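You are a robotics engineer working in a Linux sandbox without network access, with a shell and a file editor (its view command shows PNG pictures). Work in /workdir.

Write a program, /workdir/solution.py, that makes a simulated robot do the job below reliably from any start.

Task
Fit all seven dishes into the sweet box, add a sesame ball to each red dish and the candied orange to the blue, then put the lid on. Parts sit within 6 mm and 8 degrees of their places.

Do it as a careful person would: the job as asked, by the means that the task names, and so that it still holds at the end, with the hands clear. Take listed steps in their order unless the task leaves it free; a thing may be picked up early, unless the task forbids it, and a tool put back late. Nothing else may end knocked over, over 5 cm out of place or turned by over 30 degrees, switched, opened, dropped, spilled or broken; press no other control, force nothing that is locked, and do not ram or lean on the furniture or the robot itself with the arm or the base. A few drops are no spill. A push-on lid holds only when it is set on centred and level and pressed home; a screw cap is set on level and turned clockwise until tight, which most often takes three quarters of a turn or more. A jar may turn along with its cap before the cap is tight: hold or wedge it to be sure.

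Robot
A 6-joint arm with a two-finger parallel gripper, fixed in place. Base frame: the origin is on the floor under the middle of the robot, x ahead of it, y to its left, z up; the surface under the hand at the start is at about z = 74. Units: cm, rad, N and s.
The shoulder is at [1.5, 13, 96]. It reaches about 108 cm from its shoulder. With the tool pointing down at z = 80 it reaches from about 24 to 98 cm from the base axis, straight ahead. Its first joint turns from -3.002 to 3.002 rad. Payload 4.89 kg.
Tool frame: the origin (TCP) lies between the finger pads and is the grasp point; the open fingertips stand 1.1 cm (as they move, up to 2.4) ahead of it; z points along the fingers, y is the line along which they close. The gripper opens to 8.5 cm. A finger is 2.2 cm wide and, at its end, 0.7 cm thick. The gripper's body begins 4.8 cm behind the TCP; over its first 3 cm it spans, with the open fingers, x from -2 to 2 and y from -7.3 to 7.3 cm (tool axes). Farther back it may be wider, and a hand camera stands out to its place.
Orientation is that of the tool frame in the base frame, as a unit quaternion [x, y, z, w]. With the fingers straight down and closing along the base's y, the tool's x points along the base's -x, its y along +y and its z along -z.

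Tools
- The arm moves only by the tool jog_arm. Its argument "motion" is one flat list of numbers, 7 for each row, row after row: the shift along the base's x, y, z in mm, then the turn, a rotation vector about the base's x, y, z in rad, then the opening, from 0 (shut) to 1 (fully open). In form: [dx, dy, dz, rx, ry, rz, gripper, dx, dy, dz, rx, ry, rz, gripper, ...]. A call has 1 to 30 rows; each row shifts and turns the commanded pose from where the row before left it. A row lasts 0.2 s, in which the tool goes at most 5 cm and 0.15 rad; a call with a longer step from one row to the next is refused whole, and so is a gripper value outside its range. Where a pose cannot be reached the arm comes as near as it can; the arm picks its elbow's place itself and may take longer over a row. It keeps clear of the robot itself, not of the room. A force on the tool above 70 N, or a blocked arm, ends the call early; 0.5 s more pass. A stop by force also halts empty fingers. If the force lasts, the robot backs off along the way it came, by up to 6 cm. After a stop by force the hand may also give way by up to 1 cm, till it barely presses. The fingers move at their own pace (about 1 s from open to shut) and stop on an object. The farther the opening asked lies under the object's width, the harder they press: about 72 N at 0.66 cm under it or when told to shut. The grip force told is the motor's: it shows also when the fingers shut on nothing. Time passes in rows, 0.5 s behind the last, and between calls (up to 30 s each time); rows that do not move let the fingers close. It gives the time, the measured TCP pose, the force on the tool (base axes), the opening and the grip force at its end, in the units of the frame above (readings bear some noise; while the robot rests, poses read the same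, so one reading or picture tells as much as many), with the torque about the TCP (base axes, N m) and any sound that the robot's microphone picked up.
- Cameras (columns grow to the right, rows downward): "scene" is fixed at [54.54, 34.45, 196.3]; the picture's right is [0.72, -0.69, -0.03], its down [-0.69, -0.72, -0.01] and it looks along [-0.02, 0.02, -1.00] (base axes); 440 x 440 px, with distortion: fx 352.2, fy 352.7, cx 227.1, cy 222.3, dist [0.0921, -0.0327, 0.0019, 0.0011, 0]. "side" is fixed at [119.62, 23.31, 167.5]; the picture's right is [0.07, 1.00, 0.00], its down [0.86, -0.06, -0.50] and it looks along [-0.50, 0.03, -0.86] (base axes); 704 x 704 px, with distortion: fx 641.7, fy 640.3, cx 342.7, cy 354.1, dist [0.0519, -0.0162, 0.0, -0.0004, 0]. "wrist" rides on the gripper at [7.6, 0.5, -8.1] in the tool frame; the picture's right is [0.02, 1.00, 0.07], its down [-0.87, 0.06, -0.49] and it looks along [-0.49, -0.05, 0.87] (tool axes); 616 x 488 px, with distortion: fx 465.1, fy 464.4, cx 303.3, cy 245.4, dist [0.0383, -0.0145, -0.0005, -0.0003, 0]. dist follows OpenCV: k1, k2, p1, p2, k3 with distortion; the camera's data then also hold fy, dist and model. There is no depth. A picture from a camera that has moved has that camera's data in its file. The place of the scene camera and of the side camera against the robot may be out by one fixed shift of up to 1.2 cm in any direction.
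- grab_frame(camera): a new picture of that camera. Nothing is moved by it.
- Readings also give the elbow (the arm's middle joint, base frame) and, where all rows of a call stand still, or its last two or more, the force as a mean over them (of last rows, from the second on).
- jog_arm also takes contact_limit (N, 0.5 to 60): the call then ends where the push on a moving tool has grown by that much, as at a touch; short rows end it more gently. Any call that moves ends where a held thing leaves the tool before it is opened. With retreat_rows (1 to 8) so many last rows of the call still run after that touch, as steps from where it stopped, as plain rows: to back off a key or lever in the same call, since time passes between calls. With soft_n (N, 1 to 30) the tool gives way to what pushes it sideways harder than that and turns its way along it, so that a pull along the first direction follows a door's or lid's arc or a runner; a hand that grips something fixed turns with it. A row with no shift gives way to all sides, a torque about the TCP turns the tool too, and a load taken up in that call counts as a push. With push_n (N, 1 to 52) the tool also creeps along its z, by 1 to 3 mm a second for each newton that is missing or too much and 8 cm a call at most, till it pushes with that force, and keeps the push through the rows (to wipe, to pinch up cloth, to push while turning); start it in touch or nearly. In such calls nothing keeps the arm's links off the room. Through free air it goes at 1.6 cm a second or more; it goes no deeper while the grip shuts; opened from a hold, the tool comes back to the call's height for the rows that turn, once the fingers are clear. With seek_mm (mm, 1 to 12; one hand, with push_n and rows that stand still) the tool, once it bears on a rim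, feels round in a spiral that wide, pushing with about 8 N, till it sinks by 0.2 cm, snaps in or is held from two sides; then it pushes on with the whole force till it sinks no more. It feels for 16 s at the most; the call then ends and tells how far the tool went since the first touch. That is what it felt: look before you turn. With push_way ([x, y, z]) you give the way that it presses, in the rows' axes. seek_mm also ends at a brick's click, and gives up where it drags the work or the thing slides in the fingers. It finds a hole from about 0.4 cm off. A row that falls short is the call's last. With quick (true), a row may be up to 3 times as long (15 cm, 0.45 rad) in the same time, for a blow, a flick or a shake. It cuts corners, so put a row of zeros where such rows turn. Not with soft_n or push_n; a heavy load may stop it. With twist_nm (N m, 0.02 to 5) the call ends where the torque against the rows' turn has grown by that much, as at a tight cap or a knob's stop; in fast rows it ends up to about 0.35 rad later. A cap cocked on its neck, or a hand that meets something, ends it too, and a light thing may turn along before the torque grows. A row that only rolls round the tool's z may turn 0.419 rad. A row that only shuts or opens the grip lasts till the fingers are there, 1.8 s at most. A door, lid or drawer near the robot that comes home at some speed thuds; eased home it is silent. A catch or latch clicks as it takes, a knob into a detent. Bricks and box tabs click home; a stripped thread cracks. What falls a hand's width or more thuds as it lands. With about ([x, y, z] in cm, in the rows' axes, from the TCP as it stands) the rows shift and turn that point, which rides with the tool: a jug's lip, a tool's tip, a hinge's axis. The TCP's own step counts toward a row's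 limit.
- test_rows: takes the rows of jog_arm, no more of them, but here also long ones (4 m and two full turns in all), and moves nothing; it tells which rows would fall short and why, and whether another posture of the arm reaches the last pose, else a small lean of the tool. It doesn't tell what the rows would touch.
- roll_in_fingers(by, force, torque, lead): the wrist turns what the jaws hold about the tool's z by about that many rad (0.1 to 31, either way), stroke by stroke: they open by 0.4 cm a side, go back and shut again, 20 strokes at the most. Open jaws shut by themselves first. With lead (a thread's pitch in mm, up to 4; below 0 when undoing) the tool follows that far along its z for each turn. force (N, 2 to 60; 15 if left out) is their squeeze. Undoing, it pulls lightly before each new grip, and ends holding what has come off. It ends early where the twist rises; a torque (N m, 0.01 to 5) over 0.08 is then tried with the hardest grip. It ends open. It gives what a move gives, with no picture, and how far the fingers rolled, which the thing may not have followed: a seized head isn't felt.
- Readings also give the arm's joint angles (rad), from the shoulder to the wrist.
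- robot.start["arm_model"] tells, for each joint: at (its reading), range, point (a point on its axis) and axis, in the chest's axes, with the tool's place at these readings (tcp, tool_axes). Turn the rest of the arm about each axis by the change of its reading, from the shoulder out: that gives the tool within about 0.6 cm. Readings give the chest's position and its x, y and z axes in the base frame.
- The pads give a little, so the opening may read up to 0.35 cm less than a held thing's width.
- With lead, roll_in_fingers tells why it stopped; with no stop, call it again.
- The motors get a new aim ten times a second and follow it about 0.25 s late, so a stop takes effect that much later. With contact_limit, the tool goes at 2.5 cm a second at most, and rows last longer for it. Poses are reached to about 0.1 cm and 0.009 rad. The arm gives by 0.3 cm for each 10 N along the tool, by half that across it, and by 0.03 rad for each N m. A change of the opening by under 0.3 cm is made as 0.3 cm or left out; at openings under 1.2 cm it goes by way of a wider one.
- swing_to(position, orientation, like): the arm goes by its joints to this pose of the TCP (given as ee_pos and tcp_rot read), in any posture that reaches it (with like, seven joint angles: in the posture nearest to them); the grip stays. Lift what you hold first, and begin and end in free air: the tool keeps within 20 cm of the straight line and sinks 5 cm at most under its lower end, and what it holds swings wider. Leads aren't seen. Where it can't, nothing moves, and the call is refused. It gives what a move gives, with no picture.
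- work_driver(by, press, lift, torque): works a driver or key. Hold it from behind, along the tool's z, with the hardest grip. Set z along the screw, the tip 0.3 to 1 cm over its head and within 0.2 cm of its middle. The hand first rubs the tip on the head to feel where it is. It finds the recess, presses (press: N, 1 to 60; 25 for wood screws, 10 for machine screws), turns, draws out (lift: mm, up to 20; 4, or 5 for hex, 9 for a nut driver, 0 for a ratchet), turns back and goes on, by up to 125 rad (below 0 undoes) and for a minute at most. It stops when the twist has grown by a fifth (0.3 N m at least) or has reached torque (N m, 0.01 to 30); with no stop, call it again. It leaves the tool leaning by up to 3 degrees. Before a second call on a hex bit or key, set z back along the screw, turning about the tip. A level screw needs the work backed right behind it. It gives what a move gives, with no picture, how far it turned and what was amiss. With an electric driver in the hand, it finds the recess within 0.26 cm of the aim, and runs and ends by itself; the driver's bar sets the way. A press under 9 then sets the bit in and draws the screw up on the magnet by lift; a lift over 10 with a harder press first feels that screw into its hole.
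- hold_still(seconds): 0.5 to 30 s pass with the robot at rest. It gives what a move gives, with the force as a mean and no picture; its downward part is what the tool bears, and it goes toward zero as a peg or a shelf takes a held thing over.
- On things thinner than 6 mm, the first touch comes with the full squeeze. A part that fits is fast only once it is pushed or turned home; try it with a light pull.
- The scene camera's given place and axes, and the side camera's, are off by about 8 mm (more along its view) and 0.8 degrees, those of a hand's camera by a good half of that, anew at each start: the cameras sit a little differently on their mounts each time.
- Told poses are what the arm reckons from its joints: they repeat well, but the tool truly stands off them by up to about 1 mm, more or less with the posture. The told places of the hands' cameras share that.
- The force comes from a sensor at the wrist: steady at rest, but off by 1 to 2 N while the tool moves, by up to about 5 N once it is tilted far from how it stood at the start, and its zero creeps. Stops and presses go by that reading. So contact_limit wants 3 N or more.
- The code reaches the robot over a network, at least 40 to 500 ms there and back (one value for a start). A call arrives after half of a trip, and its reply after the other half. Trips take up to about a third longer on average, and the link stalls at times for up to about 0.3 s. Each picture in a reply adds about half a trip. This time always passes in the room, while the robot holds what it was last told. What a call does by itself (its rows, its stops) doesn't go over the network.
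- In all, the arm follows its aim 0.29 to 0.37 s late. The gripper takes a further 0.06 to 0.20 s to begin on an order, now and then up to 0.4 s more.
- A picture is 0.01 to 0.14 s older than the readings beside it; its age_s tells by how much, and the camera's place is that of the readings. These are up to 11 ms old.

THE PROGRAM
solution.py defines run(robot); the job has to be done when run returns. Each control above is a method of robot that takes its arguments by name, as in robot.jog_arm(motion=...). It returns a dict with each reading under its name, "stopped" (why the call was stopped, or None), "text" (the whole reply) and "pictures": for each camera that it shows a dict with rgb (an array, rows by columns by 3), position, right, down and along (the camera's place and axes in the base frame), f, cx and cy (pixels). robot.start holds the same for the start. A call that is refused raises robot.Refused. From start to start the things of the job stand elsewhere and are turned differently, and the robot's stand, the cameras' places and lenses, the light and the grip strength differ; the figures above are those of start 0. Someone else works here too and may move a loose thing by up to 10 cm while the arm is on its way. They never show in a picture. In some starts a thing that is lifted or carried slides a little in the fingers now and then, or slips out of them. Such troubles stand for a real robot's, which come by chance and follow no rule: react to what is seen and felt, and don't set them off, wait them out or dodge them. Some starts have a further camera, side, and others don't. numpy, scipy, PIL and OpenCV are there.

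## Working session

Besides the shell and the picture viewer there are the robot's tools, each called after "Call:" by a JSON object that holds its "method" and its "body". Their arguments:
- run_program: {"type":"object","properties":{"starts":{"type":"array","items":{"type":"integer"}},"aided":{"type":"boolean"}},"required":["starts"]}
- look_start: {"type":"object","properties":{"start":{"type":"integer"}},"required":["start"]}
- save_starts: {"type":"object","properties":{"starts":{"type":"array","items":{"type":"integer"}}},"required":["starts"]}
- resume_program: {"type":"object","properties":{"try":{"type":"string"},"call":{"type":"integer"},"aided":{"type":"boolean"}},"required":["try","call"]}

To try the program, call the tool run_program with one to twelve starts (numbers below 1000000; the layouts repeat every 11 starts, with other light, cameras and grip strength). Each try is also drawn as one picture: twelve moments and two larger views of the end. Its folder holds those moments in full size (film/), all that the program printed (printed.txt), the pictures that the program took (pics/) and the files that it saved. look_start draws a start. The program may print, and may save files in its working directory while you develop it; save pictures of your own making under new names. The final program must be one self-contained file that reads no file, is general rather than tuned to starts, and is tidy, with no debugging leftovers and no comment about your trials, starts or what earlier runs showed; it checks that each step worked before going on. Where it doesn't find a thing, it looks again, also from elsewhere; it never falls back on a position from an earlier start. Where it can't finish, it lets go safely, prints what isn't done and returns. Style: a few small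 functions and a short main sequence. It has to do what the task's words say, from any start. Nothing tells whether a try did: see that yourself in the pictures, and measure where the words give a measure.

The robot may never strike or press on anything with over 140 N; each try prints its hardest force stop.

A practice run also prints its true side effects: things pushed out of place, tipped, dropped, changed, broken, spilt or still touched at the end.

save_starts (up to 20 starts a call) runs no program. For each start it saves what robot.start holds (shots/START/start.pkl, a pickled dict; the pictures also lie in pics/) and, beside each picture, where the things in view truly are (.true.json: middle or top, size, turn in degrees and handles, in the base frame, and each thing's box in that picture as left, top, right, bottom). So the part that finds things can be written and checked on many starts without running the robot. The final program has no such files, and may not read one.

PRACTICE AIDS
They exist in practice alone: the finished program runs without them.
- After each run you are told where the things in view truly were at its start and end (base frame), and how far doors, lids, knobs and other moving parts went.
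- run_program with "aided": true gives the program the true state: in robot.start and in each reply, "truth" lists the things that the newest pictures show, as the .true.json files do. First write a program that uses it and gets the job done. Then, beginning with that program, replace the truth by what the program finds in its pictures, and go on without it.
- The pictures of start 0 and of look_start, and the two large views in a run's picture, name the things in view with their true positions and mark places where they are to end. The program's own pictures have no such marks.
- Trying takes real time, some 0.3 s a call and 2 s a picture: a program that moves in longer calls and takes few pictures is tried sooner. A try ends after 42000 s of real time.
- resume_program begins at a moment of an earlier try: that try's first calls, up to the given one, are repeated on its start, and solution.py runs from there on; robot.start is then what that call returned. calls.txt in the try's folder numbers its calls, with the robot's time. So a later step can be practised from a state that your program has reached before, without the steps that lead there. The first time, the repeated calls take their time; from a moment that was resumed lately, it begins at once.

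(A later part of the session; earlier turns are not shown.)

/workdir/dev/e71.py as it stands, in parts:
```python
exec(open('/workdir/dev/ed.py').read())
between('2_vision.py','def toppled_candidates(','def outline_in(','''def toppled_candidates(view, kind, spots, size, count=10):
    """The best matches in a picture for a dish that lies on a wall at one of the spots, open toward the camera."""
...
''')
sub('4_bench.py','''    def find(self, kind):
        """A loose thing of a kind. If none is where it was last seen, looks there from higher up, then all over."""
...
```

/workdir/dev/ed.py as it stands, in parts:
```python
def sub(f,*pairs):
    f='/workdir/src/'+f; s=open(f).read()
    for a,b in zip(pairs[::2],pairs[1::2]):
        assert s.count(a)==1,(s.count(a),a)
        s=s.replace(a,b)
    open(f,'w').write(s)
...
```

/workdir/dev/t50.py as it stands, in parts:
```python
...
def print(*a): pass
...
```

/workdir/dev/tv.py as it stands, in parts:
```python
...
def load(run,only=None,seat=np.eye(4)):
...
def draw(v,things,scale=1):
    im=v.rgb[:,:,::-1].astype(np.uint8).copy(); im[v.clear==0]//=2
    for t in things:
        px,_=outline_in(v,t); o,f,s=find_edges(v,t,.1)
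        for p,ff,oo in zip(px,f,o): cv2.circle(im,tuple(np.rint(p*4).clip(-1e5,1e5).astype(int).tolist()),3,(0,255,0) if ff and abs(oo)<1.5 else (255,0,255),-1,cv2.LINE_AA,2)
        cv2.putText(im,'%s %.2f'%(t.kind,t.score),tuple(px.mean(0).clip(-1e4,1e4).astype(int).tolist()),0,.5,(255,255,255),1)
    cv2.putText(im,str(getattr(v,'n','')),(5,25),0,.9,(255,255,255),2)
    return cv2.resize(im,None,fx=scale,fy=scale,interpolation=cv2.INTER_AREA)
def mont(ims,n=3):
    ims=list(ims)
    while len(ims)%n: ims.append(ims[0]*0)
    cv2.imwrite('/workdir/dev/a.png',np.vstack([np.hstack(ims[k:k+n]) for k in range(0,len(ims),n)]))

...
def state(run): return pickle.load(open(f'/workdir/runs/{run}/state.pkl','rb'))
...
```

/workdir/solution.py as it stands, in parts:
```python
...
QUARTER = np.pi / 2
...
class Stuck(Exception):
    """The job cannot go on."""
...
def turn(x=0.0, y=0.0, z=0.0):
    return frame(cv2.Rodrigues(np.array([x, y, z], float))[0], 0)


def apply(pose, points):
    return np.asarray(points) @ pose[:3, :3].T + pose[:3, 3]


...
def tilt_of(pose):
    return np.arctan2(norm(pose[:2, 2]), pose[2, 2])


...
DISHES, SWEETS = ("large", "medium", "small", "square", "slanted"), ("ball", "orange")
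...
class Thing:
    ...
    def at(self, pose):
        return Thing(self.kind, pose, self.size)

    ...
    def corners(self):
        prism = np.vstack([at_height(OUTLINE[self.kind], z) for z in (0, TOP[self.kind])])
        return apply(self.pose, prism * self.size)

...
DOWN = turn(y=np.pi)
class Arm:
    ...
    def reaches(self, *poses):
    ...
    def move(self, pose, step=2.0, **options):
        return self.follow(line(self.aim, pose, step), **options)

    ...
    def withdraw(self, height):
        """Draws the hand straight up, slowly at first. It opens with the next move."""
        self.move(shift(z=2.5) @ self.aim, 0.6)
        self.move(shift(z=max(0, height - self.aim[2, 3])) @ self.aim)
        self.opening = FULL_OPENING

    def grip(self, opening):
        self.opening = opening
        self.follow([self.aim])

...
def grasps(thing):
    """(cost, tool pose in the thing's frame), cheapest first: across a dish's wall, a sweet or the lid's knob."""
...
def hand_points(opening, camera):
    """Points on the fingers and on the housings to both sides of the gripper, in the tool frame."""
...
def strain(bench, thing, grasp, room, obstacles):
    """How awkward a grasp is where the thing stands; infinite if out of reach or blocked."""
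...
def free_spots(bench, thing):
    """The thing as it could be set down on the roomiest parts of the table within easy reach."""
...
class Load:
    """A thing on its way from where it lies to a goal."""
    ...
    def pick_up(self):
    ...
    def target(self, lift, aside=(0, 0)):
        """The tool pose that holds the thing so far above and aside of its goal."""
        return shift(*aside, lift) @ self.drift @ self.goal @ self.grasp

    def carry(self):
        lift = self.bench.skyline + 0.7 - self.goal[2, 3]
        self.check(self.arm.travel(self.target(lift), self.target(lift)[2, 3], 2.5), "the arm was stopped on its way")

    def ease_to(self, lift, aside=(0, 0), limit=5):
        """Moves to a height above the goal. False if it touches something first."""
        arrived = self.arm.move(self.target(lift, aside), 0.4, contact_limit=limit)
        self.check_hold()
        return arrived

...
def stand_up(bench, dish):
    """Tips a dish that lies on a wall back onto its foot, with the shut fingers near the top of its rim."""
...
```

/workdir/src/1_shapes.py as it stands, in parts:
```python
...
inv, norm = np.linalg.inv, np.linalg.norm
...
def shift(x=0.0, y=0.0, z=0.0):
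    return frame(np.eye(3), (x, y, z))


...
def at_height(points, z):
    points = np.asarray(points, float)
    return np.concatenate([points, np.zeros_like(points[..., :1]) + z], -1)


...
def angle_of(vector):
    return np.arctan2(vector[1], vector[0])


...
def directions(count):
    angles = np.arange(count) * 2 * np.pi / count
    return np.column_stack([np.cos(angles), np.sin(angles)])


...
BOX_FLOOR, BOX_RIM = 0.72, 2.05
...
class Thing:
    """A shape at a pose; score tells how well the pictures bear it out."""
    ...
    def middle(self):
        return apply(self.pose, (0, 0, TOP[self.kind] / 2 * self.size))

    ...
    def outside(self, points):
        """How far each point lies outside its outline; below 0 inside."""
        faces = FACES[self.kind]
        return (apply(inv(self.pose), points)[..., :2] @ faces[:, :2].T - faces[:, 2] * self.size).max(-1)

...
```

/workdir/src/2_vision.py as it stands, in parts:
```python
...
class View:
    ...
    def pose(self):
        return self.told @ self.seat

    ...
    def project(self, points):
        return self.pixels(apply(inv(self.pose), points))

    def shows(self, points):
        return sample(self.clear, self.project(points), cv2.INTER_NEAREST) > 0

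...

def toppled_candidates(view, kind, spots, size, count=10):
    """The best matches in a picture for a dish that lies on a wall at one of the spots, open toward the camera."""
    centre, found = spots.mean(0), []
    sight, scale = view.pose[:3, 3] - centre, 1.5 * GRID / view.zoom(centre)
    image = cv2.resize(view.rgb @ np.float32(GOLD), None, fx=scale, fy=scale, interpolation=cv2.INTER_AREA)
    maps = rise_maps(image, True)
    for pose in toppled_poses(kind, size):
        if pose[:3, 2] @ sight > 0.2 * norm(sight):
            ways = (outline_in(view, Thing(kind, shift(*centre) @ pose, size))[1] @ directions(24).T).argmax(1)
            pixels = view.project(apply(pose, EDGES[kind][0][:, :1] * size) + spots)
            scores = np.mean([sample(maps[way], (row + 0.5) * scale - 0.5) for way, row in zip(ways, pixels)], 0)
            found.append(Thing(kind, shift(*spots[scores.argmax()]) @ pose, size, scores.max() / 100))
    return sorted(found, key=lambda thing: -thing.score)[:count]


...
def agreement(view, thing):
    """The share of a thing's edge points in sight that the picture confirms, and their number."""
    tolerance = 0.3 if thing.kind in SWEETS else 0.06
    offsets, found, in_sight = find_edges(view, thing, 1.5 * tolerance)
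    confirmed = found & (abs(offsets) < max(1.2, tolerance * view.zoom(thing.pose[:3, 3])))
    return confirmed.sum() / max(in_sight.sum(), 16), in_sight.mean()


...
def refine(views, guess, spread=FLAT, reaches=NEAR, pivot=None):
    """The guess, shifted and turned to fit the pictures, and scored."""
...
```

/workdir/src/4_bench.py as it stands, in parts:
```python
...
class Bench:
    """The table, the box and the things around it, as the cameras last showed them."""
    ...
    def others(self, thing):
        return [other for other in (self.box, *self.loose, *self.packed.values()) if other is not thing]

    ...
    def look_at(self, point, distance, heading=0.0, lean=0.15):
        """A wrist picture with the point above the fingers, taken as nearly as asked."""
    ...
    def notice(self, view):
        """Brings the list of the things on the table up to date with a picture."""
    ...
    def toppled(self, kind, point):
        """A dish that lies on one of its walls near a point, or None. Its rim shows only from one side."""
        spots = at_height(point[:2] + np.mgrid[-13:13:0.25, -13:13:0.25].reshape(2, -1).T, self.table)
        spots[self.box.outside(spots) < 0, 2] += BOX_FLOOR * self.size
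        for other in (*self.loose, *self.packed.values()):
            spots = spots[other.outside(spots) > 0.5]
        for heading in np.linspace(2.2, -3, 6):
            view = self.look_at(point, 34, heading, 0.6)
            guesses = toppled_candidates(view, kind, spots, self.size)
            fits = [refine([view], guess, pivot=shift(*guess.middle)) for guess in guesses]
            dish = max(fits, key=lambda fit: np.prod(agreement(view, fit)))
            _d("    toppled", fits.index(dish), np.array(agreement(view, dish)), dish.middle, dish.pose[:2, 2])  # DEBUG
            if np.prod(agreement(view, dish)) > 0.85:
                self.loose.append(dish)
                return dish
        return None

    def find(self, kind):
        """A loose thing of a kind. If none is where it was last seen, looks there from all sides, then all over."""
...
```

Call:
{"method": "resume_program", "body": {"try": "021_start103", "call": 218}}

```text
start 103: the program ran to its end; ended at 507 s after 75 calls; force stops 0; side effects: sweet small was dropped, not set down; picture: runs/033_start103/film.png
truly, at the start (base frame, cm): large dish middle [72.3, 29.4, 75.0], turned 71.0 degrees; large dish middle [70.2, 59.6, 75.0], turned -151.0 degrees; medium dish middle [42.5, 77.3, 75.0], turned -76.0 degrees; small dish middle [29.0, 31.6, 75.0], turned 83.0 degrees; small dish middle [51.9, 74.4, 75.0], turned -102.0 degrees; square dish middle [54.0, 29.4, 75.0], turned 155.0 degrees; slanted dish middle [58.8, 48.3, 75.0], turned -158.0 degrees; sesame ball middle [12.6, 53.6, 75.2], turned 1.0 degrees; sesame ball middle [-0.8, 47.8, 75.2], turned 48.0 degrees; candied orange middle [-12.5, 84.9, 74.3], turned 10.0 degrees; box lid middle [9.2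, 82.9, 77.2], turned 107.0 degrees; sweet box middle [33.4, 55.3, 74.5], turned -18.0 degrees
truly, at the end (base frame, cm): large dish middle [35.0, 60.3, 75.8], turned 162.0 degrees; large dish middle [28.2, 56.9, 75.8], turned -107.0 degrees; medium dish middle [42.3, 77.4, 75.0], turned -78.0 degrees; small dish middle [36.1, 54.5, 75.8], turned 72.0 degrees; small dish middle [46.2, 70.0, 75.2], turned -34.0 degrees; square dish middle [54.0, 29.4, 75.0], turned 155.0 degrees; slanted dish middle [58.8, 48.3, 75.0], turned -158.0 degrees; sesame ball middle [12.6, 53.6, 75.2], turned 1.0 degrees; sesame ball middle [-0.8, 47.8, 75.2], turned 48.0 degrees; candied orange middle [-12.5, 84.9, 74.3], turned 10.0 degrees; box lid middle [9.2, 82.9, 77.2], turned 107.0 degrees; sweet box middle [33.4, 55.3, 74.5], turned -18.0 degrees
#7 2 packed
#75 Stopped, as harness ends, placed: True. Not done: blue dish, slanted dish, outer small dish, medium dish, first sesame ball, second sesame ball, candied orange, lid.
```

```bash
cd /workdir && for r in runs/03[1-3]_*; do echo == $r; cut -c1-170 $r/debug.txt; done
```

```text
== runs/031_start4400
#7 5 packed
#7 table 74.11 size 1.005 2
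#19     toppled 0 [0.586 1.   ] [ 6.342 73.727 75.963] [0.989 0.146]
#22     toppled 0 [0.586 1.   ] [ 6.339 73.726 75.963] [0.989 0.148]
#25     toppled 3 [0.5 1. ] [ 4.126 85.753 75.963] [ 0.725 -0.689]
#28     toppled 0 [1. 1.] [ 6.427 73.68  75.963] [-0.991 -0.136]
#28 outer small dish: it lies on its side
#40 outer small dish at [ 9.913 74.166 74.113] tilt 0.00 to [59.293 47.629 74.836]
#43     hover 1.00 [ 0.037 -0.014  0.002]
#47     grip 0.36 34.3 0.31
#51     in hand 0 [0.92 0.92 0.77 0.61] [ 0.044  0.    -0.084] [ 0.002 -0.002  0.004] 
#51     drift [ 0.088  0.019 -0.   ] 0.0004  0.96/0.10
#56     in hand 0 [0.96 0.92 0.92 0.61] [0.003 0.014 0.03 ] [-0.002  0.002  0.002] 
#56     drift [ 0.083  0.019 -0.   ] 0.0001  0.92/0.10
#59    touch [57.71, 47.52, 78.99] 0.36
#60     down 0.09 [-0.6, 0.5, -0.2]
#69     box [67.501 44.638] [1.    0.25  1.    0.169]
#69 Stopped, as harness ends, placed: True. Not done: medium dish, first sesame ball, second sesame ball, candied orange, lid.
== runs/032_start101
#7 2 packed
#7 table 74.28 size 1.077 1
#19     toppled 4 [0.741 1.   ] [53.638 59.873 77.036] [ 0.556 -0.831]
#22     toppled 3 [0.552 1.   ] [52.039 54.996 77.036] [ 0.827 -0.561]
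#25     toppled 0 [0.638 1.   ] [58.747 57.088 77.036] [-0.776 -0.631]
#28     toppled 3 [0.638 1.   ] [56.625 64.141 76.261] [-0.484 -0.875]
#31     toppled 0 [0.983 1.   ] [56.253 64.337 76.261] [0.389 0.921]
#31 inner small dish: it lies on its side
#43 inner small dish at [55.272 61.373 74.761] tilt 0.00 to [64.317 46.268 75.053]
#46     hover 0.93 [ 0.007  0.022 -0.007]
#50     grip 0.36 21.6 0.33
#53     in hand 0 [1.   1.   1.   0.82] [-0.004 -0.024 -0.049] [-0.015  0.004  0.001] 
#53     drift [-0.017  0.008 -0.   ] 0.0003  1.00/0.35
#58     in hand 0 [0.96 1.   1.   0.96] [ 0.022 -0.019  0.033] [-0.007 -0.002 -0.001] 
#58     drift [-0.017  0.017 -0.001] 0.0003  1.00/0.21
#61    touch [63.01, 44.91, 79.38] 0.36
#62     down 0.11 [-0.2, 0.2, 0.2]
#71 Stopped, as harness ends, placed: True. Not done: blue dish, slanted dish, outer small dish, medium dish, first sesame ball, second sesame ball, candied orange, lid.
== runs/033_start103
#7 2 packed
#7 table 73.27 size 1.119 2
#19     toppled 8 [0.828 1.   ] [45.67  70.275 75.33 ] [0.587 0.809]
#22     toppled 0 [0.517 1.   ] [33.851 68.648 75.33 ] [-0.309 -0.951]
#25     toppled 0 [0.534 1.   ] [48.335 59.396 75.33 ] [-0.995  0.099]
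#28     toppled 0 [0.707 1.   ] [44.665 57.734 76.136] [-0.45   0.893]
#31     toppled 0 [0.672 1.   ] [44.281 55.92  76.136] [-0.459  0.888]
#34     toppled 0 [0.724 1.   ] [39.638 58.52  76.136] [0.327 0.945]
#47 inner small dish at [29.291 31.599 73.27 ] tilt 0.00 to [36.244 54.328 74.075]
#50     hover 1.00 [-0.016  0.012  0.004]
#54     grip 0.4 84.6 0.34
#57     in hand 0 [1.   1.   0.81 0.52] [ 0.002 -0.013 -0.04 ] [ 0.004  0.004 -0.003] 
#57     drift [ 0.001  0.004 -0.   ] 0.0003  0.98/0.22
#62     in hand 0 [1.   1.   0.81 0.78] [ 0.007  0.018 -0.02 ] [ 0.007 -0.001  0.   ] 
#62     drift [ 0.025  0.004 -0.   ] 0.0000  1.00/0.17
#65    touch [38.17, 54.01, 78.39] 0.4
#66     down 0.07 [0.2, -0.8, 1.2]
#75     box [33.336 55.272] [1.    0.218 1.    0.214]
#75 Stopped, as harness ends, placed: True. Not done: blue dish, slanted dish, outer small dish, medium dish, first sesame ball, second sesame ball, candied orange, lid.
```

```bash
cd /workdir && cat > dev/t64.py <<'E'
exec(open('/workdir/dev/tv.py').read())
run='033_start103'; st=state(run); log,vs=load(run,seat=st['seat']); P=np.array([46.2,70,75.2]); ims=[]
for v in vs:
    if 19<=v.n<=34:
        d=v.pose[:3,3]-P; print(v.n,'dist %.1f facing %.2f'%(norm(d),d@(.557,.83,0)/norm(d)),'az %.2f'%angle_of(-d)); ims.append(draw(v,[],.8))
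mont(ims,3)
# how well is a mouth seen, over positions and directions?
class R: start=pickle.load(open('/workdir/shots/0/start.pkl','rb'))
R.grab_frame=staticmethod(lambda camera: R.start)
b=Bench(R); got=[]
b.arm.travel=lambda pose,h: got.append(pose@b.bracket); b.picture=lambda: None
def ring(r,opts):
    p=np.array([1.5+r,13,75.5]); del got[:]
    for d,h,l in opts: b.look_at(p,d,h,l)
    S=np.array([(g[:3,3]-p)/norm(g[:3,3]-p) for g in got]); return (directions(12)@S[:,:2].T).max(1)
for name,opts in dict(a=[(34,h,.6) for h in np.linspace(2.2,-3,6)],b=[(26,h,.6) for h in np.linspace(2.2,-3,6)],c=[(26,h,.45) for h in np.linspace(2.7,-3,6)],d=[(34,h,.6) for h in np.linspace(2.7,-3,6)]).items():
    for r in (45,60,70,78,86,94): print(name,r,ring(r,opts).round(2))
E
python3 dev/t64.py
```

```text
19 dist 29.3 facing 0.26 az 3.03
22 dist 36.1 facing -0.28 az 2.09
25 dist 36.5 facing -0.61 az 1.19
28 dist 35.1 facing -0.44 az 0.26
31 dist 33.3 facing 0.11 az -0.80
34 dist 22.7 facing 0.47 az -2.08
a 45 [0.51 0.56 0.51 0.56 0.56 0.47 0.51 0.56 0.51 0.56 0.52 0.56]
a 60 [0.53 0.56 0.53 0.56 0.53 0.56 0.53 0.56 0.53 0.56 0.53 0.55]
a 70 [0.53 0.55 0.53 0.55 0.54 0.55 0.54 0.55 0.54 0.55 0.54 0.55]
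a 78 [0.54 0.55 0.54 0.55 0.54 0.55 0.54 0.55 0.54 0.55 0.54 0.55]
a 86 [0.42 0.42 0.54 0.55 0.54 0.55 0.54 0.55 0.54 0.55 0.55 0.41]
a 94 [0.14 0.15 0.4  0.55 0.54 0.55 0.55 0.55 0.55 0.55 0.41 0.17]
b 45 [0.51 0.56 0.51 0.56 0.51 0.56 0.51 0.56 0.51 0.56 0.52 0.56]
b 60 [0.53 0.56 0.53 0.56 0.53 0.56 0.53 0.56 0.53 0.56 0.53 0.55]
b 70 [0.53 0.55 0.53 0.55 0.54 0.55 0.54 0.55 0.54 0.55 0.54 0.55]
b 78 [0.54 0.55 0.54 0.55 0.54 0.55 0.54 0.55 0.54 0.55 0.54 0.55]
b 86 [0.42 0.42 0.54 0.55 0.54 0.55 0.54 0.55 0.54 0.55 0.55 0.55]
b 94 [0.28 0.29 0.4  0.55 0.54 0.55 0.55 0.55 0.55 0.54 0.4  0.28]
c 45 [0.43 0.43 0.37 0.43 0.38 0.43 0.4  0.43 0.41 0.42 0.42 0.4 ]
c 60 [0.43 0.43 0.39 0.43 0.37 0.43 0.38 0.43 0.4  0.42 0.41 0.41]
c 70 [0.42 0.43 0.4  0.43 0.38 0.43 0.38 0.43 0.4  0.43 0.41 0.42]
c 78 [0.42 0.43 0.4  0.43 0.38 0.43 0.37 0.43 0.39 0.43 0.41 0.42]
c 86 [0.42 0.42 0.4  0.43 0.38 0.43 0.37 0.43 0.39 0.43 0.4  0.42]
c 94 [0.28 0.29 0.4  0.43 0.39 0.43 0.37 0.44 0.56 0.53 0.36 0.29]
d 45 [0.51 0.56 0.48 0.56 0.56 0.52 0.42 0.55 0.54 0.54 0.55 0.41]
d 60 [0.55 0.56 0.5  0.56 0.48 0.56 0.5  0.56 0.52 0.55 0.54 0.54]
d 70 [0.55 0.55 0.51 0.56 0.49 0.56 0.49 0.56 0.51 0.56 0.53 0.54]
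d 78 [0.54 0.55 0.52 0.56 0.49 0.56 0.48 0.56 0.51 0.56 0.53 0.55]
d 86 [0.42 0.42 0.52 0.56 0.5  0.56 0.48 0.56 0.5  0.56 0.53 0.42]
d 94 [0.14 0.15 0.36 0.53 0.56 0.56 0.48 0.56 0.56 0.53 0.36 0.15]
```

```bash
cd /workdir && cat > dev/t65.py <<'E'
exec(open('/workdir/dev/tv.py').read())
C=[('027_start4400',(11.4,74.3),[6.4,73.8,76.1],(-.99,-.14)),('031_start4400',(11.4,74.3),[6.4,73.8,76.1],(-.99,-.14)),('028_start101',(53,58.4),[56.2,64.4,76.1],(.38,.92)),('032_start101',(53,58.4),[56.2,64.4,76.1],(.38,.92)),('029_start103',(45.8,66.7),[46.2,70,75.2],(.557,.83)),('033_start103',(45.8,66.7),[46.2,70,75.2],(.557,.83))]
for run,pt,P,m in C:
    st=state(run); log,vs=load(run,seat=st['seat']); box=Thing('box',st['box'],st['size'])
    spots=at_height(np.array(pt)+np.mgrid[-13:13:0.25,-13:13:0.25].reshape(2,-1).T,box.pose[2,3]); spots[box.outside(spots)<0,2]+=BOX_FLOOR*box.size
    for v in vs:
        d=v.pose[:3,3]-P; f=d[:2]@m/norm(d)
        if f<.2 or v.n<8 or v.n>(39 if run<'031' else 34) or not v.shows(np.array([P]))[0]: continue
        G=toppled_candidates(v,'small',spots,box.size,200); ok=[i for i,g in enumerate(G) if norm((g.middle-P)[:2])<1 and g.pose[:2,2]@m>.95]
        R=[refine([v],G[i],pivot=shift(*G[i].middle)) for i in ok[:4]]
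        print(run,v.n,'facing %.2f'%f,v.project(np.array(P)).round(),'best %.2f'%G[0].score,len(G),[(i,round(float(G[i].score),2),round(float(np.prod(agreement(v,r))),2)) for i,r in zip(ok,R)])
E
python3 dev/t65.py
```

```text
027_start4400 13 facing 0.55 [274. 173.] best 0.69 75 [(0, 0.69, 1.0), (1, 0.64, 1.0), (2, 0.59, 1.0), (3, 0.53, 1.0)]
027_start4400 16 facing 0.59 [280. 171.] best 0.72 75 [(0, 0.72, 1.0), (1, 0.7, 1.0), (2, 0.61, 1.0), (3, 0.6, 1.0)]
027_start4400 19 facing 0.67 [328. 168.] best 0.73 78 [(0, 0.73, 1.0), (1, 0.69, 1.0), (2, 0.62, 1.0), (3, 0.61, 1.0)]
027_start4400 22 facing 0.42 [364. 184.] best 0.65 78 [(0, 0.65, 1.0), (1, 0.65, 1.0), (2, 0.58, 1.0), (3, 0.51, 1.0)]
031_start4400 28 facing 0.40 [342. 165.] best 0.68 72 [(0, 0.68, 1.0), (1, 0.67, 1.0), (2, 0.56, 1.0), (3, 0.55, 1.0)]
028_start101 11 facing 0.31 [301.  86.] best 0.69 69 [(8, 0.54, 0.97), (11, 0.52, 0.97), (16, 0.46, 0.97), (25, 0.38, 0.97)]
028_start101 14 facing 0.23 [402. 170.] best 0.55 78 [(0, 0.55, 0.95), (1, 0.52, 0.95), (2, 0.49, 0.98), (9, 0.41, 0.6)]
029_start103 11 facing 0.31 [289. 150.] best 0.55 60 [(0, 0.55, 0.97), (1, 0.54, 0.97), (5, 0.5, 0.97), (11, 0.47, 0.97)]
033_start103 19 facing 0.26 [250. 185.] best 0.68 72 [(0, 0.68, 0.97), (1, 0.64, 0.97), (2, 0.62, 0.97), (3, 0.59, 0.62)]
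033_start103 34 facing 0.47 [286. 140.] best 0.63 72 [(0, 0.63, 0.98), (1, 0.59, 1.0), (6, 0.56, 1.0), (10, 0.5, 1.0)]
```

View /workdir/dev/a.png

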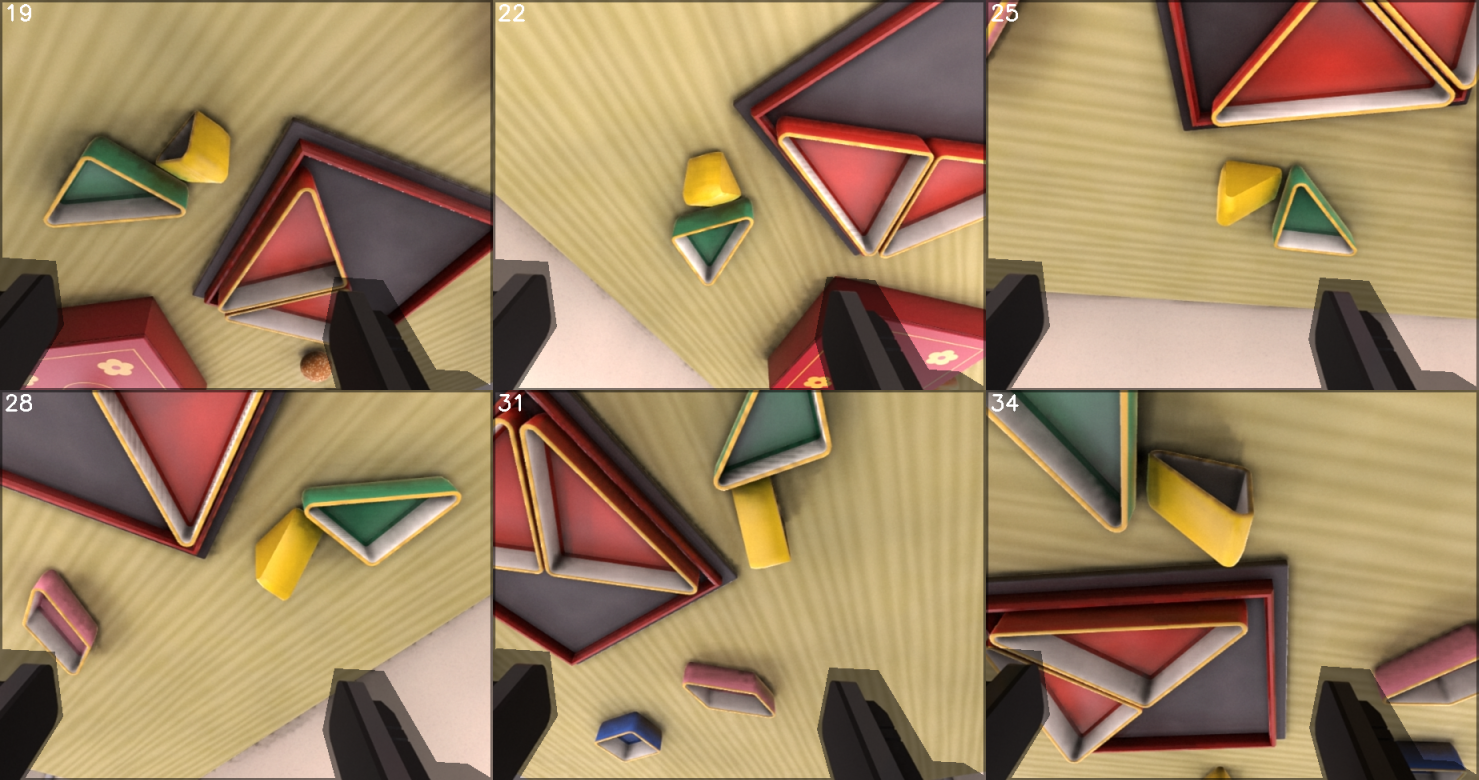

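```bash
cd /workdir && cat > dev/t66.py <<'E'
exec(open('/workdir/dev/tv.py').read())
run='033_start103'; st=state(run); log,vs=load(run,seat=st['seat'])
class R: start=pickle.load(open('/workdir/shots/0/start.pkl','rb'))
R.grab_frame=staticmethod(lambda camera: R.start)
b=Bench(R); b.box=Thing('box',st['box'],st['size'])
for v in vs:
    if v.n<19:
        b.notice(v); print(v.n,[(t.kind,t.middle[:2].round(1),round(float(t.score),2)) for t in b.loose])
E
python3 dev/t66.py
```

```text
1 []
4 []
7 [('ball', array([12.5, 53.5]), 0.94)]
10 [('ball', array([12.5, 53.5]), 0.94)]
13 [('medium', array([41.8, 77.3]), 1.0), ('orange', array([46.8, 71.3]), 0.75), ('ball', array([12.5, 53.5]), 0.94)]
16 [('medium', array([41.8, 77.3]), 1.0), ('slanted', array([58.8, 48.2]), 1.0), ('ball', array([12.5, 53.5]), 0.94), ('orange', array([46.8, 71.3]), 0.75)]
```

```bash
cd /workdir && cat > dev/e72.py <<'E'
exec(open('/workdir/dev/ed.py').read())
sub('4_bench.py','''        for other in (*self.loose, *self.packed.values()):
            spots = spots[other.outside(spots) > 0.5]
''','''        for other in (*self.loose, *self.packed.values()):
            if other.kind in DISHES:
                spots = spots[other.outside(spots) > 0.5]
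''')
sub('2_vision.py','size, count=10)','size, count=20)')
E
python3 dev/e72.py; cat > dev/body_lay.py <<'E'

def pack(b):
    g = np.random.default_rng(int(_REC.start["pictures"]["wrist"]["rgb"][::50, ::50].sum())); arm = b.arm
    for kind in ("small", "slanted", "square", "medium", "large", "small"):
        t = b.find(kind); opts = []
        spots = [s.middle for s in free_spots(b, t)][:1] or [t.middle]
        for _, gr in grasps(t):
            if tilt_of(gr @ DOWN) > 0.7 and strain(b, t, gr, 1.5, b.others(t)) < np.inf:
                for sgn, yaw in product((1, -1), np.arange(0, 6.28, 0.3)):
                    R = turn(z=yaw) @ turn(*gr[:3, 1] * sgn * QUARTER); e = t.at(R)
                    G = shift(*(spots[0] - e.middle)[:2], b.table - e.corners()[:, 2].min()) @ R
                    if arm.reaches(G @ gr, shift(z=9) @ G @ gr) and apply(G @ gr, hand_points(2, b.bracket[:3, 3]))[:, 2].min() > b.table + 0.5: opts.append((gr, G))
        if not opts: print(kind, "cannot lay"); continue
        gr, G = opts[g.integers(len(opts))]; L = Load(b, t, gr, t.at(G))
        try: L.pick_up(); L.carry(); L.ease_to(0.5); arm.move(L.target(-1.2), 0.1, contact_limit=3)
        except Mishap as m: print(m)
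        arm.grip(2.0); arm.move(shift(*G[:3, 2] * 3) @ arm.aim, 0.4); arm.withdraw(b.skyline + 12)
        t.pose = shift(*t.at(G).middle[:2] + g.uniform(-3, 3, 2), b.table); b.loose = [x for x in b.loose if x.kind != kind] + [t]
        for k in range(3):
            t = b.find(kind); print(kind, "try", k, "tilt %.2f" % tilt_of(t.pose), t.middle - (0, 0, b.table), "top %.1f" % (t.corners()[:, 2].max() - b.table))
            if tilt_of(t.pose) < 1.5: break
            try: stand_up(b, t)
            except Mishap as m: print(m)
    raise Stuck("harness ends")
E
./build.sh; cat dev/body_lay.py >> solution.py
```

```text
1256 ../solution.py
```

Call:
{"method": "run_program", "body": {"starts": [100,101,103,107], "aided": true}}

```text
start 100: the program ran to its end; ended at 590 s after 347 calls; force stops 0; side effects: none; picture: runs/034_start100/film.png
truly, at the start (base frame, cm): large dish middle [79.5, 36.1, 76.4], turned 163.0 degrees; large dish middle [93.6, 9.3, 76.4], turned -152.0 degrees; medium dish middle [38.2, 13.7, 76.4], turned -45.0 degrees; small dish middle [60.9, 15.8, 76.4], turned 157.0 degrees; small dish middle [23.4, 32.6, 76.4], turned 132.0 degrees; square dish middle [68.8, 7.0, 76.4], turned -80.0 degrees; slanted dish middle [57.2, -2.5, 76.4], turned -63.0 degrees; sesame ball middle [17.0, 72.4, 76.6], turned -77.0 degrees; sesame ball middle [36.6, 42.9, 76.6], turned 48.0 degrees; candied orange middle [26.1, 63.2, 75.8], turned -166.0 degrees; box lid middle [47.5, 69.2, 78.4], turned -111.0 degrees; sweet box middle [50.9, 33.3, 75.9], turned -55.0 degrees
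truly, at the end (base frame, cm): large dish middle [79.5, 36.1, 76.4], turned 163.0 degrees; large dish middle [93.6, 9.3, 76.4], turned -152.0 degrees; medium dish middle [38.2, 13.7, 76.4], turned -45.0 degrees; small dish middle [83.2, 21.5, 76.7], turned 154.0 degrees; small dish middle [23.4, 32.6, 76.4], turned 132.0 degrees; square dish middle [68.8, 7.0, 76.4], turned -80.0 degrees; slanted dish middle [55.0, 7.5, 76.4], turned 115.0 degrees; sesame ball middle [17.0, 72.4, 76.6], turned -77.0 degrees; sesame ball middle [36.6, 42.9, 76.6], turned 48.0 degrees; candied orange middle [26.1, 63.2, 75.8], turned -166.0 degrees; box lid middle [47.5, 69.2, 78.4], turned -111.0 degrees; sweet box middle [50.9, 33.3, 75.9], turned -55.0 degrees
 of reach, approached as far as the arm can: row 1 (row 1: the arm '] [48.91, 6.64, 81.09] 8.52
#268    ['out of reach, approached as far as the arm can: row 1 (row 1: the arm '] [48.91, 6.64, 81.09] 8.52
#272    ['out of reach, approached as far as the arm can: row 1 (row 1: the arm '] [48.91, 6.64, 81.09] 8.52
#276    ['out of reach, approached as far as the arm can: row 1 (row 1: the arm '] [48.91, 6.64, 81.09] 8.52
#280    ['out of reach, approached as far as the arm can: row 1 (row 1: the arm '] [48.91, 6.64, 81.09] 8.52
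#284    ['out of reach, approached as far as the arm can: row 1 (row 1: the arm '] [48.91, 6.64, 81.09] 8.52
#288    ['out of reach, approached as far as the arm can: row 1 (row 1: the arm '] [48.91, 6.64, 81.09] 8.52
#292    ['out of reach, approached as far as the arm can: row 1 (row 1: the arm '] [48.91, 6.64, 81.09] 8.52
#296    ['out of reach, approached as far as the arm can: row 1 (row 1: the arm '] [48.91, 6.64, 81.09] 8.52
#300    ['out of reach, approached as far as the arm can: row 1 (row 1: the arm '] [48.91, 6.64, 81.09] 8.52
#304    ['out of reach, approached as far as the arm can: row 1 (row 1: the arm '] [48.91, 6.64, 81.09] 8.52
#308    ['out of reach, approached as far as the arm can: row 1 (row 1: the arm '] [48.91, 6.64, 81.09] 8.52
#312    ['out of reach, approached as far as the arm can: row 1 (row 1: the arm '] [48.91, 6.64, 81.09] 8.52
#316    ['out of reach, approached as far as the arm can: row 1 (row 1: the arm '] [48.91, 6.64, 81.09] 8.52
#320    ['out of reach, approached as far as the arm can: row 1 (row 1: the arm '] [48.91, 6.64, 81.09] 8.52
#324    ['out of reach, approached as far as the arm can: row 1 (row 1: the arm '] [48.91, 6.64, 81.09] 8.52
#328    ['out of reach, approached as far as the arm can: row 1 (row 1: the arm '] [48.91, 6.64, 81.09] 8.52
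#332    ['out of reach, approached as far as the arm can: row 1 (row 1: the arm '] [48.91, 6.64, 81.09] 8.52
#336    ['out of reach, approached as far as the arm can: row 1 (row 1: the arm '] [48.91, 6.64, 81.09] 8.52
#340    ['out of reach, approached as far as the arm can: row 1 (row 1: the arm '] [48.91, 6.64, 81.09] 8.52
#344    ['out of reach, approached as far as the arm can: row 1 (row 1: the arm '] [48.91, 6.64, 81.09] 8.52
#347 Stopped, as no square part is to be seen. Not done: first red dish, second red dish, inner small dish, blue dish, slanted dish, outer small dish, medium dish, first sesame ball, second sesame ball, candied orange, lid.

start 101: the program ran to its end; ended at 734 s after 311 calls; force stops 0; side effects: none; picture: runs/034_start101/film.png
truly, at the start (base frame, cm): large dish middle [84.3, 43.3, 75.9], turned 53.0 degrees; large dish middle [90.4, 11.2, 75.9], turned -146.0 degrees; medium dish middle [71.2, 21.5, 75.9], turned 105.0 degrees; small dish middle [25.9, 75.5, 75.9], turned -44.0 degrees; small dish middle [25.1, 49.9, 75.9], turned -26.0 degrees; square dish middle [43.3, 31.0, 75.9], turned -51.0 degrees; slanted dish middle [60.4, 20.1, 75.9], turned -18.0 degrees; sesame ball middle [66.6, 2.6, 76.1], turned -90.0 degrees; sesame ball middle [32.7, 60.6, 76.1], turned 106.0 degrees; candied orange middle [11.4, 62.6, 75.2], turned 133.0 degrees; box lid middle [52.5, 82.6, 78.0], turned 123.0 degrees
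truly, at the end (base frame, cm): large dish middle [86.1, 22.7, 75.9], turned -163.0 degrees; large dish middle [90.4, 11.2, 75.9], turned -146.0 degrees; medium dish middle [73.0, 19.3, 75.9], turned -27.0 degrees; small dish middle [33.3, 76.0, 75.9], turned 151.0 degrees; small dish middle [25.1, 49.9, 75.9], turned -26.0 degrees; square dish middle [57.9, 26.2, 75.9], turned 29.0 degrees; slanted dish middle [36.4, 46.9, 75.9], turned 91.0 degrees; sesame ball middle [64.3, 0.0, 76.2], turned -85.0 degrees; sesame ball middle [32.7, 60.6, 76.1], turned 106.0 degrees; candied orange middle [11.4, 62.6, 75.2], turned 133.0 degrees; box lid middle [52.5, 82.6, 78.0], turned 123.0 degrees
#112 small try 0 tilt 1.57 [30.12  75.07   1.984] top 7.0
#124 small try 1 tilt 0.00 [33.485 76.566  1.599] top 3.2
#151 slanted try 0 tilt 0.00 [36.458 46.891  1.599] top 3.2
#189 square try 0 tilt 1.57 [54.182 23.983  3.447] top 7.0
#202 square try 1 tilt 0.00 [57.953 26.188  1.599] top 3.2
#230 medium try 0 tilt 0.00 [72.831 18.915  1.599] top 3.2
#258 large try 0 tilt 0.00 [85.89  23.3    1.599] top 3.2
#299 small try 0 tilt 1.57 [30.16  75.008  1.984] top 7.0
#311 small try 1 tilt 0.00 [33.448 76.194  1.599] top 3.2
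#311 Stopped, as harness ends. Not done: first red dish, second red dish, inner small dish, blue dish, slanted dish, outer small dish, medium dish, first sesame ball, second sesame ball, candied orange, lid.

start 103: the program ran to its end; ended at 666 s after 318 calls; force stops 0; side effects: none; picture: runs/034_start103/film.png
truly, at the start (base frame, cm): large dish middle [72.3, 29.4, 75.0], turned 71.0 degrees; large dish middle [70.2, 59.6, 75.0], turned -151.0 degrees; medium dish middle [42.5, 77.3, 75.0], turned -76.0 degrees; small dish middle [29.0, 31.6, 75.0], turned 83.0 degrees; small dish middle [51.9, 74.4, 75.0], turned -102.0 degrees; square dish middle [54.0, 29.4, 75.0], turned 155.0 degrees; slanted dish middle [58.8, 48.3, 75.0], turned -158.0 degrees; sesame ball middle [12.6, 53.6, 75.2], turned 1.0 degrees; sesame ball middle [-0.8, 47.8, 75.2], turned 48.0 degrees; candied orange middle [-12.5, 84.9, 74.3], turned 10.0 degrees; box lid middle [9.2, 82.9, 77.2], turned 107.0 degrees; sweet box middle [33.4, 55.3, 74.5], turned -18.0 degrees
truly, at the end (base frame, cm): large dish middle [72.3, 29.4, 75.0], turned 71.0 degrees; large dish middle [32.0, 83.8, 75.0], turned 141.0 degrees; medium dish middle [59.6, 59.9, 75.0], turned 89.0 degrees; small dish middle [66.4, 24.9, 75.6], turned 157.0 degrees; small dish middle [-5.7, 47.1, 75.9], turned -160.0 degrees; square dish middle [55.2, 46.5, 75.0], turned -164.0 degrees; slanted dish middle [59.5, 39.7, 75.0], turned -128.0 degrees; sesame ball middle [12.6, 53.6, 75.2], turned 1.0 degrees; sesame ball middle [-0.6, 47.6, 75.2], turned 49.0 degrees; candied orange middle [-12.5, 84.9, 74.3], turned 10.0 degrees; box lid middle [9.2, 82.9, 77.2], turned 107.0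 degrees
#93    ['heard: thud'] [3.41, 57.22, 90.37] 8.48
#104 small try 0 tilt 1.57 [-6.819 49.29   2.064] top 5.1
#129    ['out of reach, approached as far as the arm can: row 8 (row 8: the arm '] [-9.34, 42.71, 97.27] 8.52
#148 small try 1 tilt 0.00 [29.283 31.604  1.664] top 3.3
#176 slanted try 0 tilt 0.00 [59.466 39.692  1.664] top 3.3
#221 square try 0 tilt 1.57 [54.135 50.955  3.587] top 7.3
#233 square try 1 tilt 0.00 [55.218 46.46   1.664] top 3.3
#261 medium try 0 tilt 0.00 [60.011 59.91   1.664] top 3.3
#289 large try 0 tilt 0.00 [32.442 84.411  1.664] top 3.3
#318 small try 0 tilt 0.76 [66.448 25.123  2.4  ] top 7.2
#318 Stopped, as harness ends. Not done: first red dish, second red dish, inner small dish, blue dish, slanted dish, outer small dish, medium dish, first sesame ball, second sesame ball, candied orange, lid.

start 107: the program ran to its end; ended at 762 s after 346 calls; force stops 0; side effects: none; picture: runs/034_start107/film.png
truly, at the start (base frame, cm): large dish middle [89.1, 50.0, 76.2], turned -14.0 degrees; large dish middle [92.8, 3.6, 76.2], turned -177.0 degrees; medium dish middle [68.6, -0.3, 76.2], turned -169.0 degrees; small dish middle [67.3, 14.0, 76.2], turned -142.0 degrees; small dish middle [37.4, 35.7, 76.2], turned 5.0 degrees; square dish middle [46.7, 42.1, 76.2], turned 8.0 degrees; slanted dish middle [80.8, 19.4, 76.2], turned -83.0 degrees; sesame ball middle [51.3, 24.4, 76.4], turned 144.0 degrees; sesame ball middle [29.2, 62.0, 76.4], turned -7.0 degrees; candied orange middle [26.2, 50.5, 75.5], turned 48.0 degrees; box lid middle [65.0, 67.8, 78.3], turned -56.0 degrees; sweet box middle [66.7, 33.6, 75.7], turned -54.0 degrees
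truly, at the end (base frame, cm): large dish middle [57.2, 15.0, 76.2], turned 105.0 degrees; large dish middle [92.8, 3.6, 76.2], turned -177.0 degrees; medium dish middle [76.3, 2.8, 76.2], turned 132.0 degrees; small dish middle [37.9, 57.8, 76.4], turned 105.0 degrees; small dish middle [38.4, 45.0, 76.2], turned -175.0 degrees; square dish middle [87.1, 14.1, 76.2], turned 136.0 degrees; slanted dish middle [43.5, 60.7, 76.2], turned -47.0 degrees; sesame ball middle [50.5, 24.3, 76.4], turned 165.0 degrees; sesame ball middle [29.2, 62.0, 76.4], turned -7.0 degrees; candied orange middle [26.2, 50.5, 75.5], turned 48.0 degrees; box lid middle [64.6, 72.3, 78.3], turned -65.0 degrees; sweet box middle [57.0, 44.6, 75.7], turned -80.0 degrees
#133 small try 0 tilt 0.00 [37.474 35.459  1.62 ] top 3.2
#160 slanted try 0 tilt 0.00 [44.626 56.419  1.62 ] top 3.2
#204 square try 0 tilt 1.57 [83.671 17.552  3.493] top 7.1
#216 square try 1 tilt 0.00 [87.069 14.025  1.62 ] top 3.2
#254 medium try 0 tilt 1.57 [72.203  2.901  2.879] top 10.0
#267 medium try 1 tilt 0.00 [76.619  3.101  1.62 ] top 3.2
#295 large try 0 tilt 0.00 [57.914 15.168  1.62 ] top 3.2
#333 small try 0 tilt 1.57 [36.196 42.075  2.01 ] top 7.1
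#346 small try 1 tilt 0.00 [38.451 45.301  1.62 ] top 3.2
#346 Stopped, as harness ends. Not done: first red dish, second red dish, inner small dish, blue dish, slanted dish, outer small dish, medium dish, first sesame ball, second sesame ball, candied orange, lid.
```

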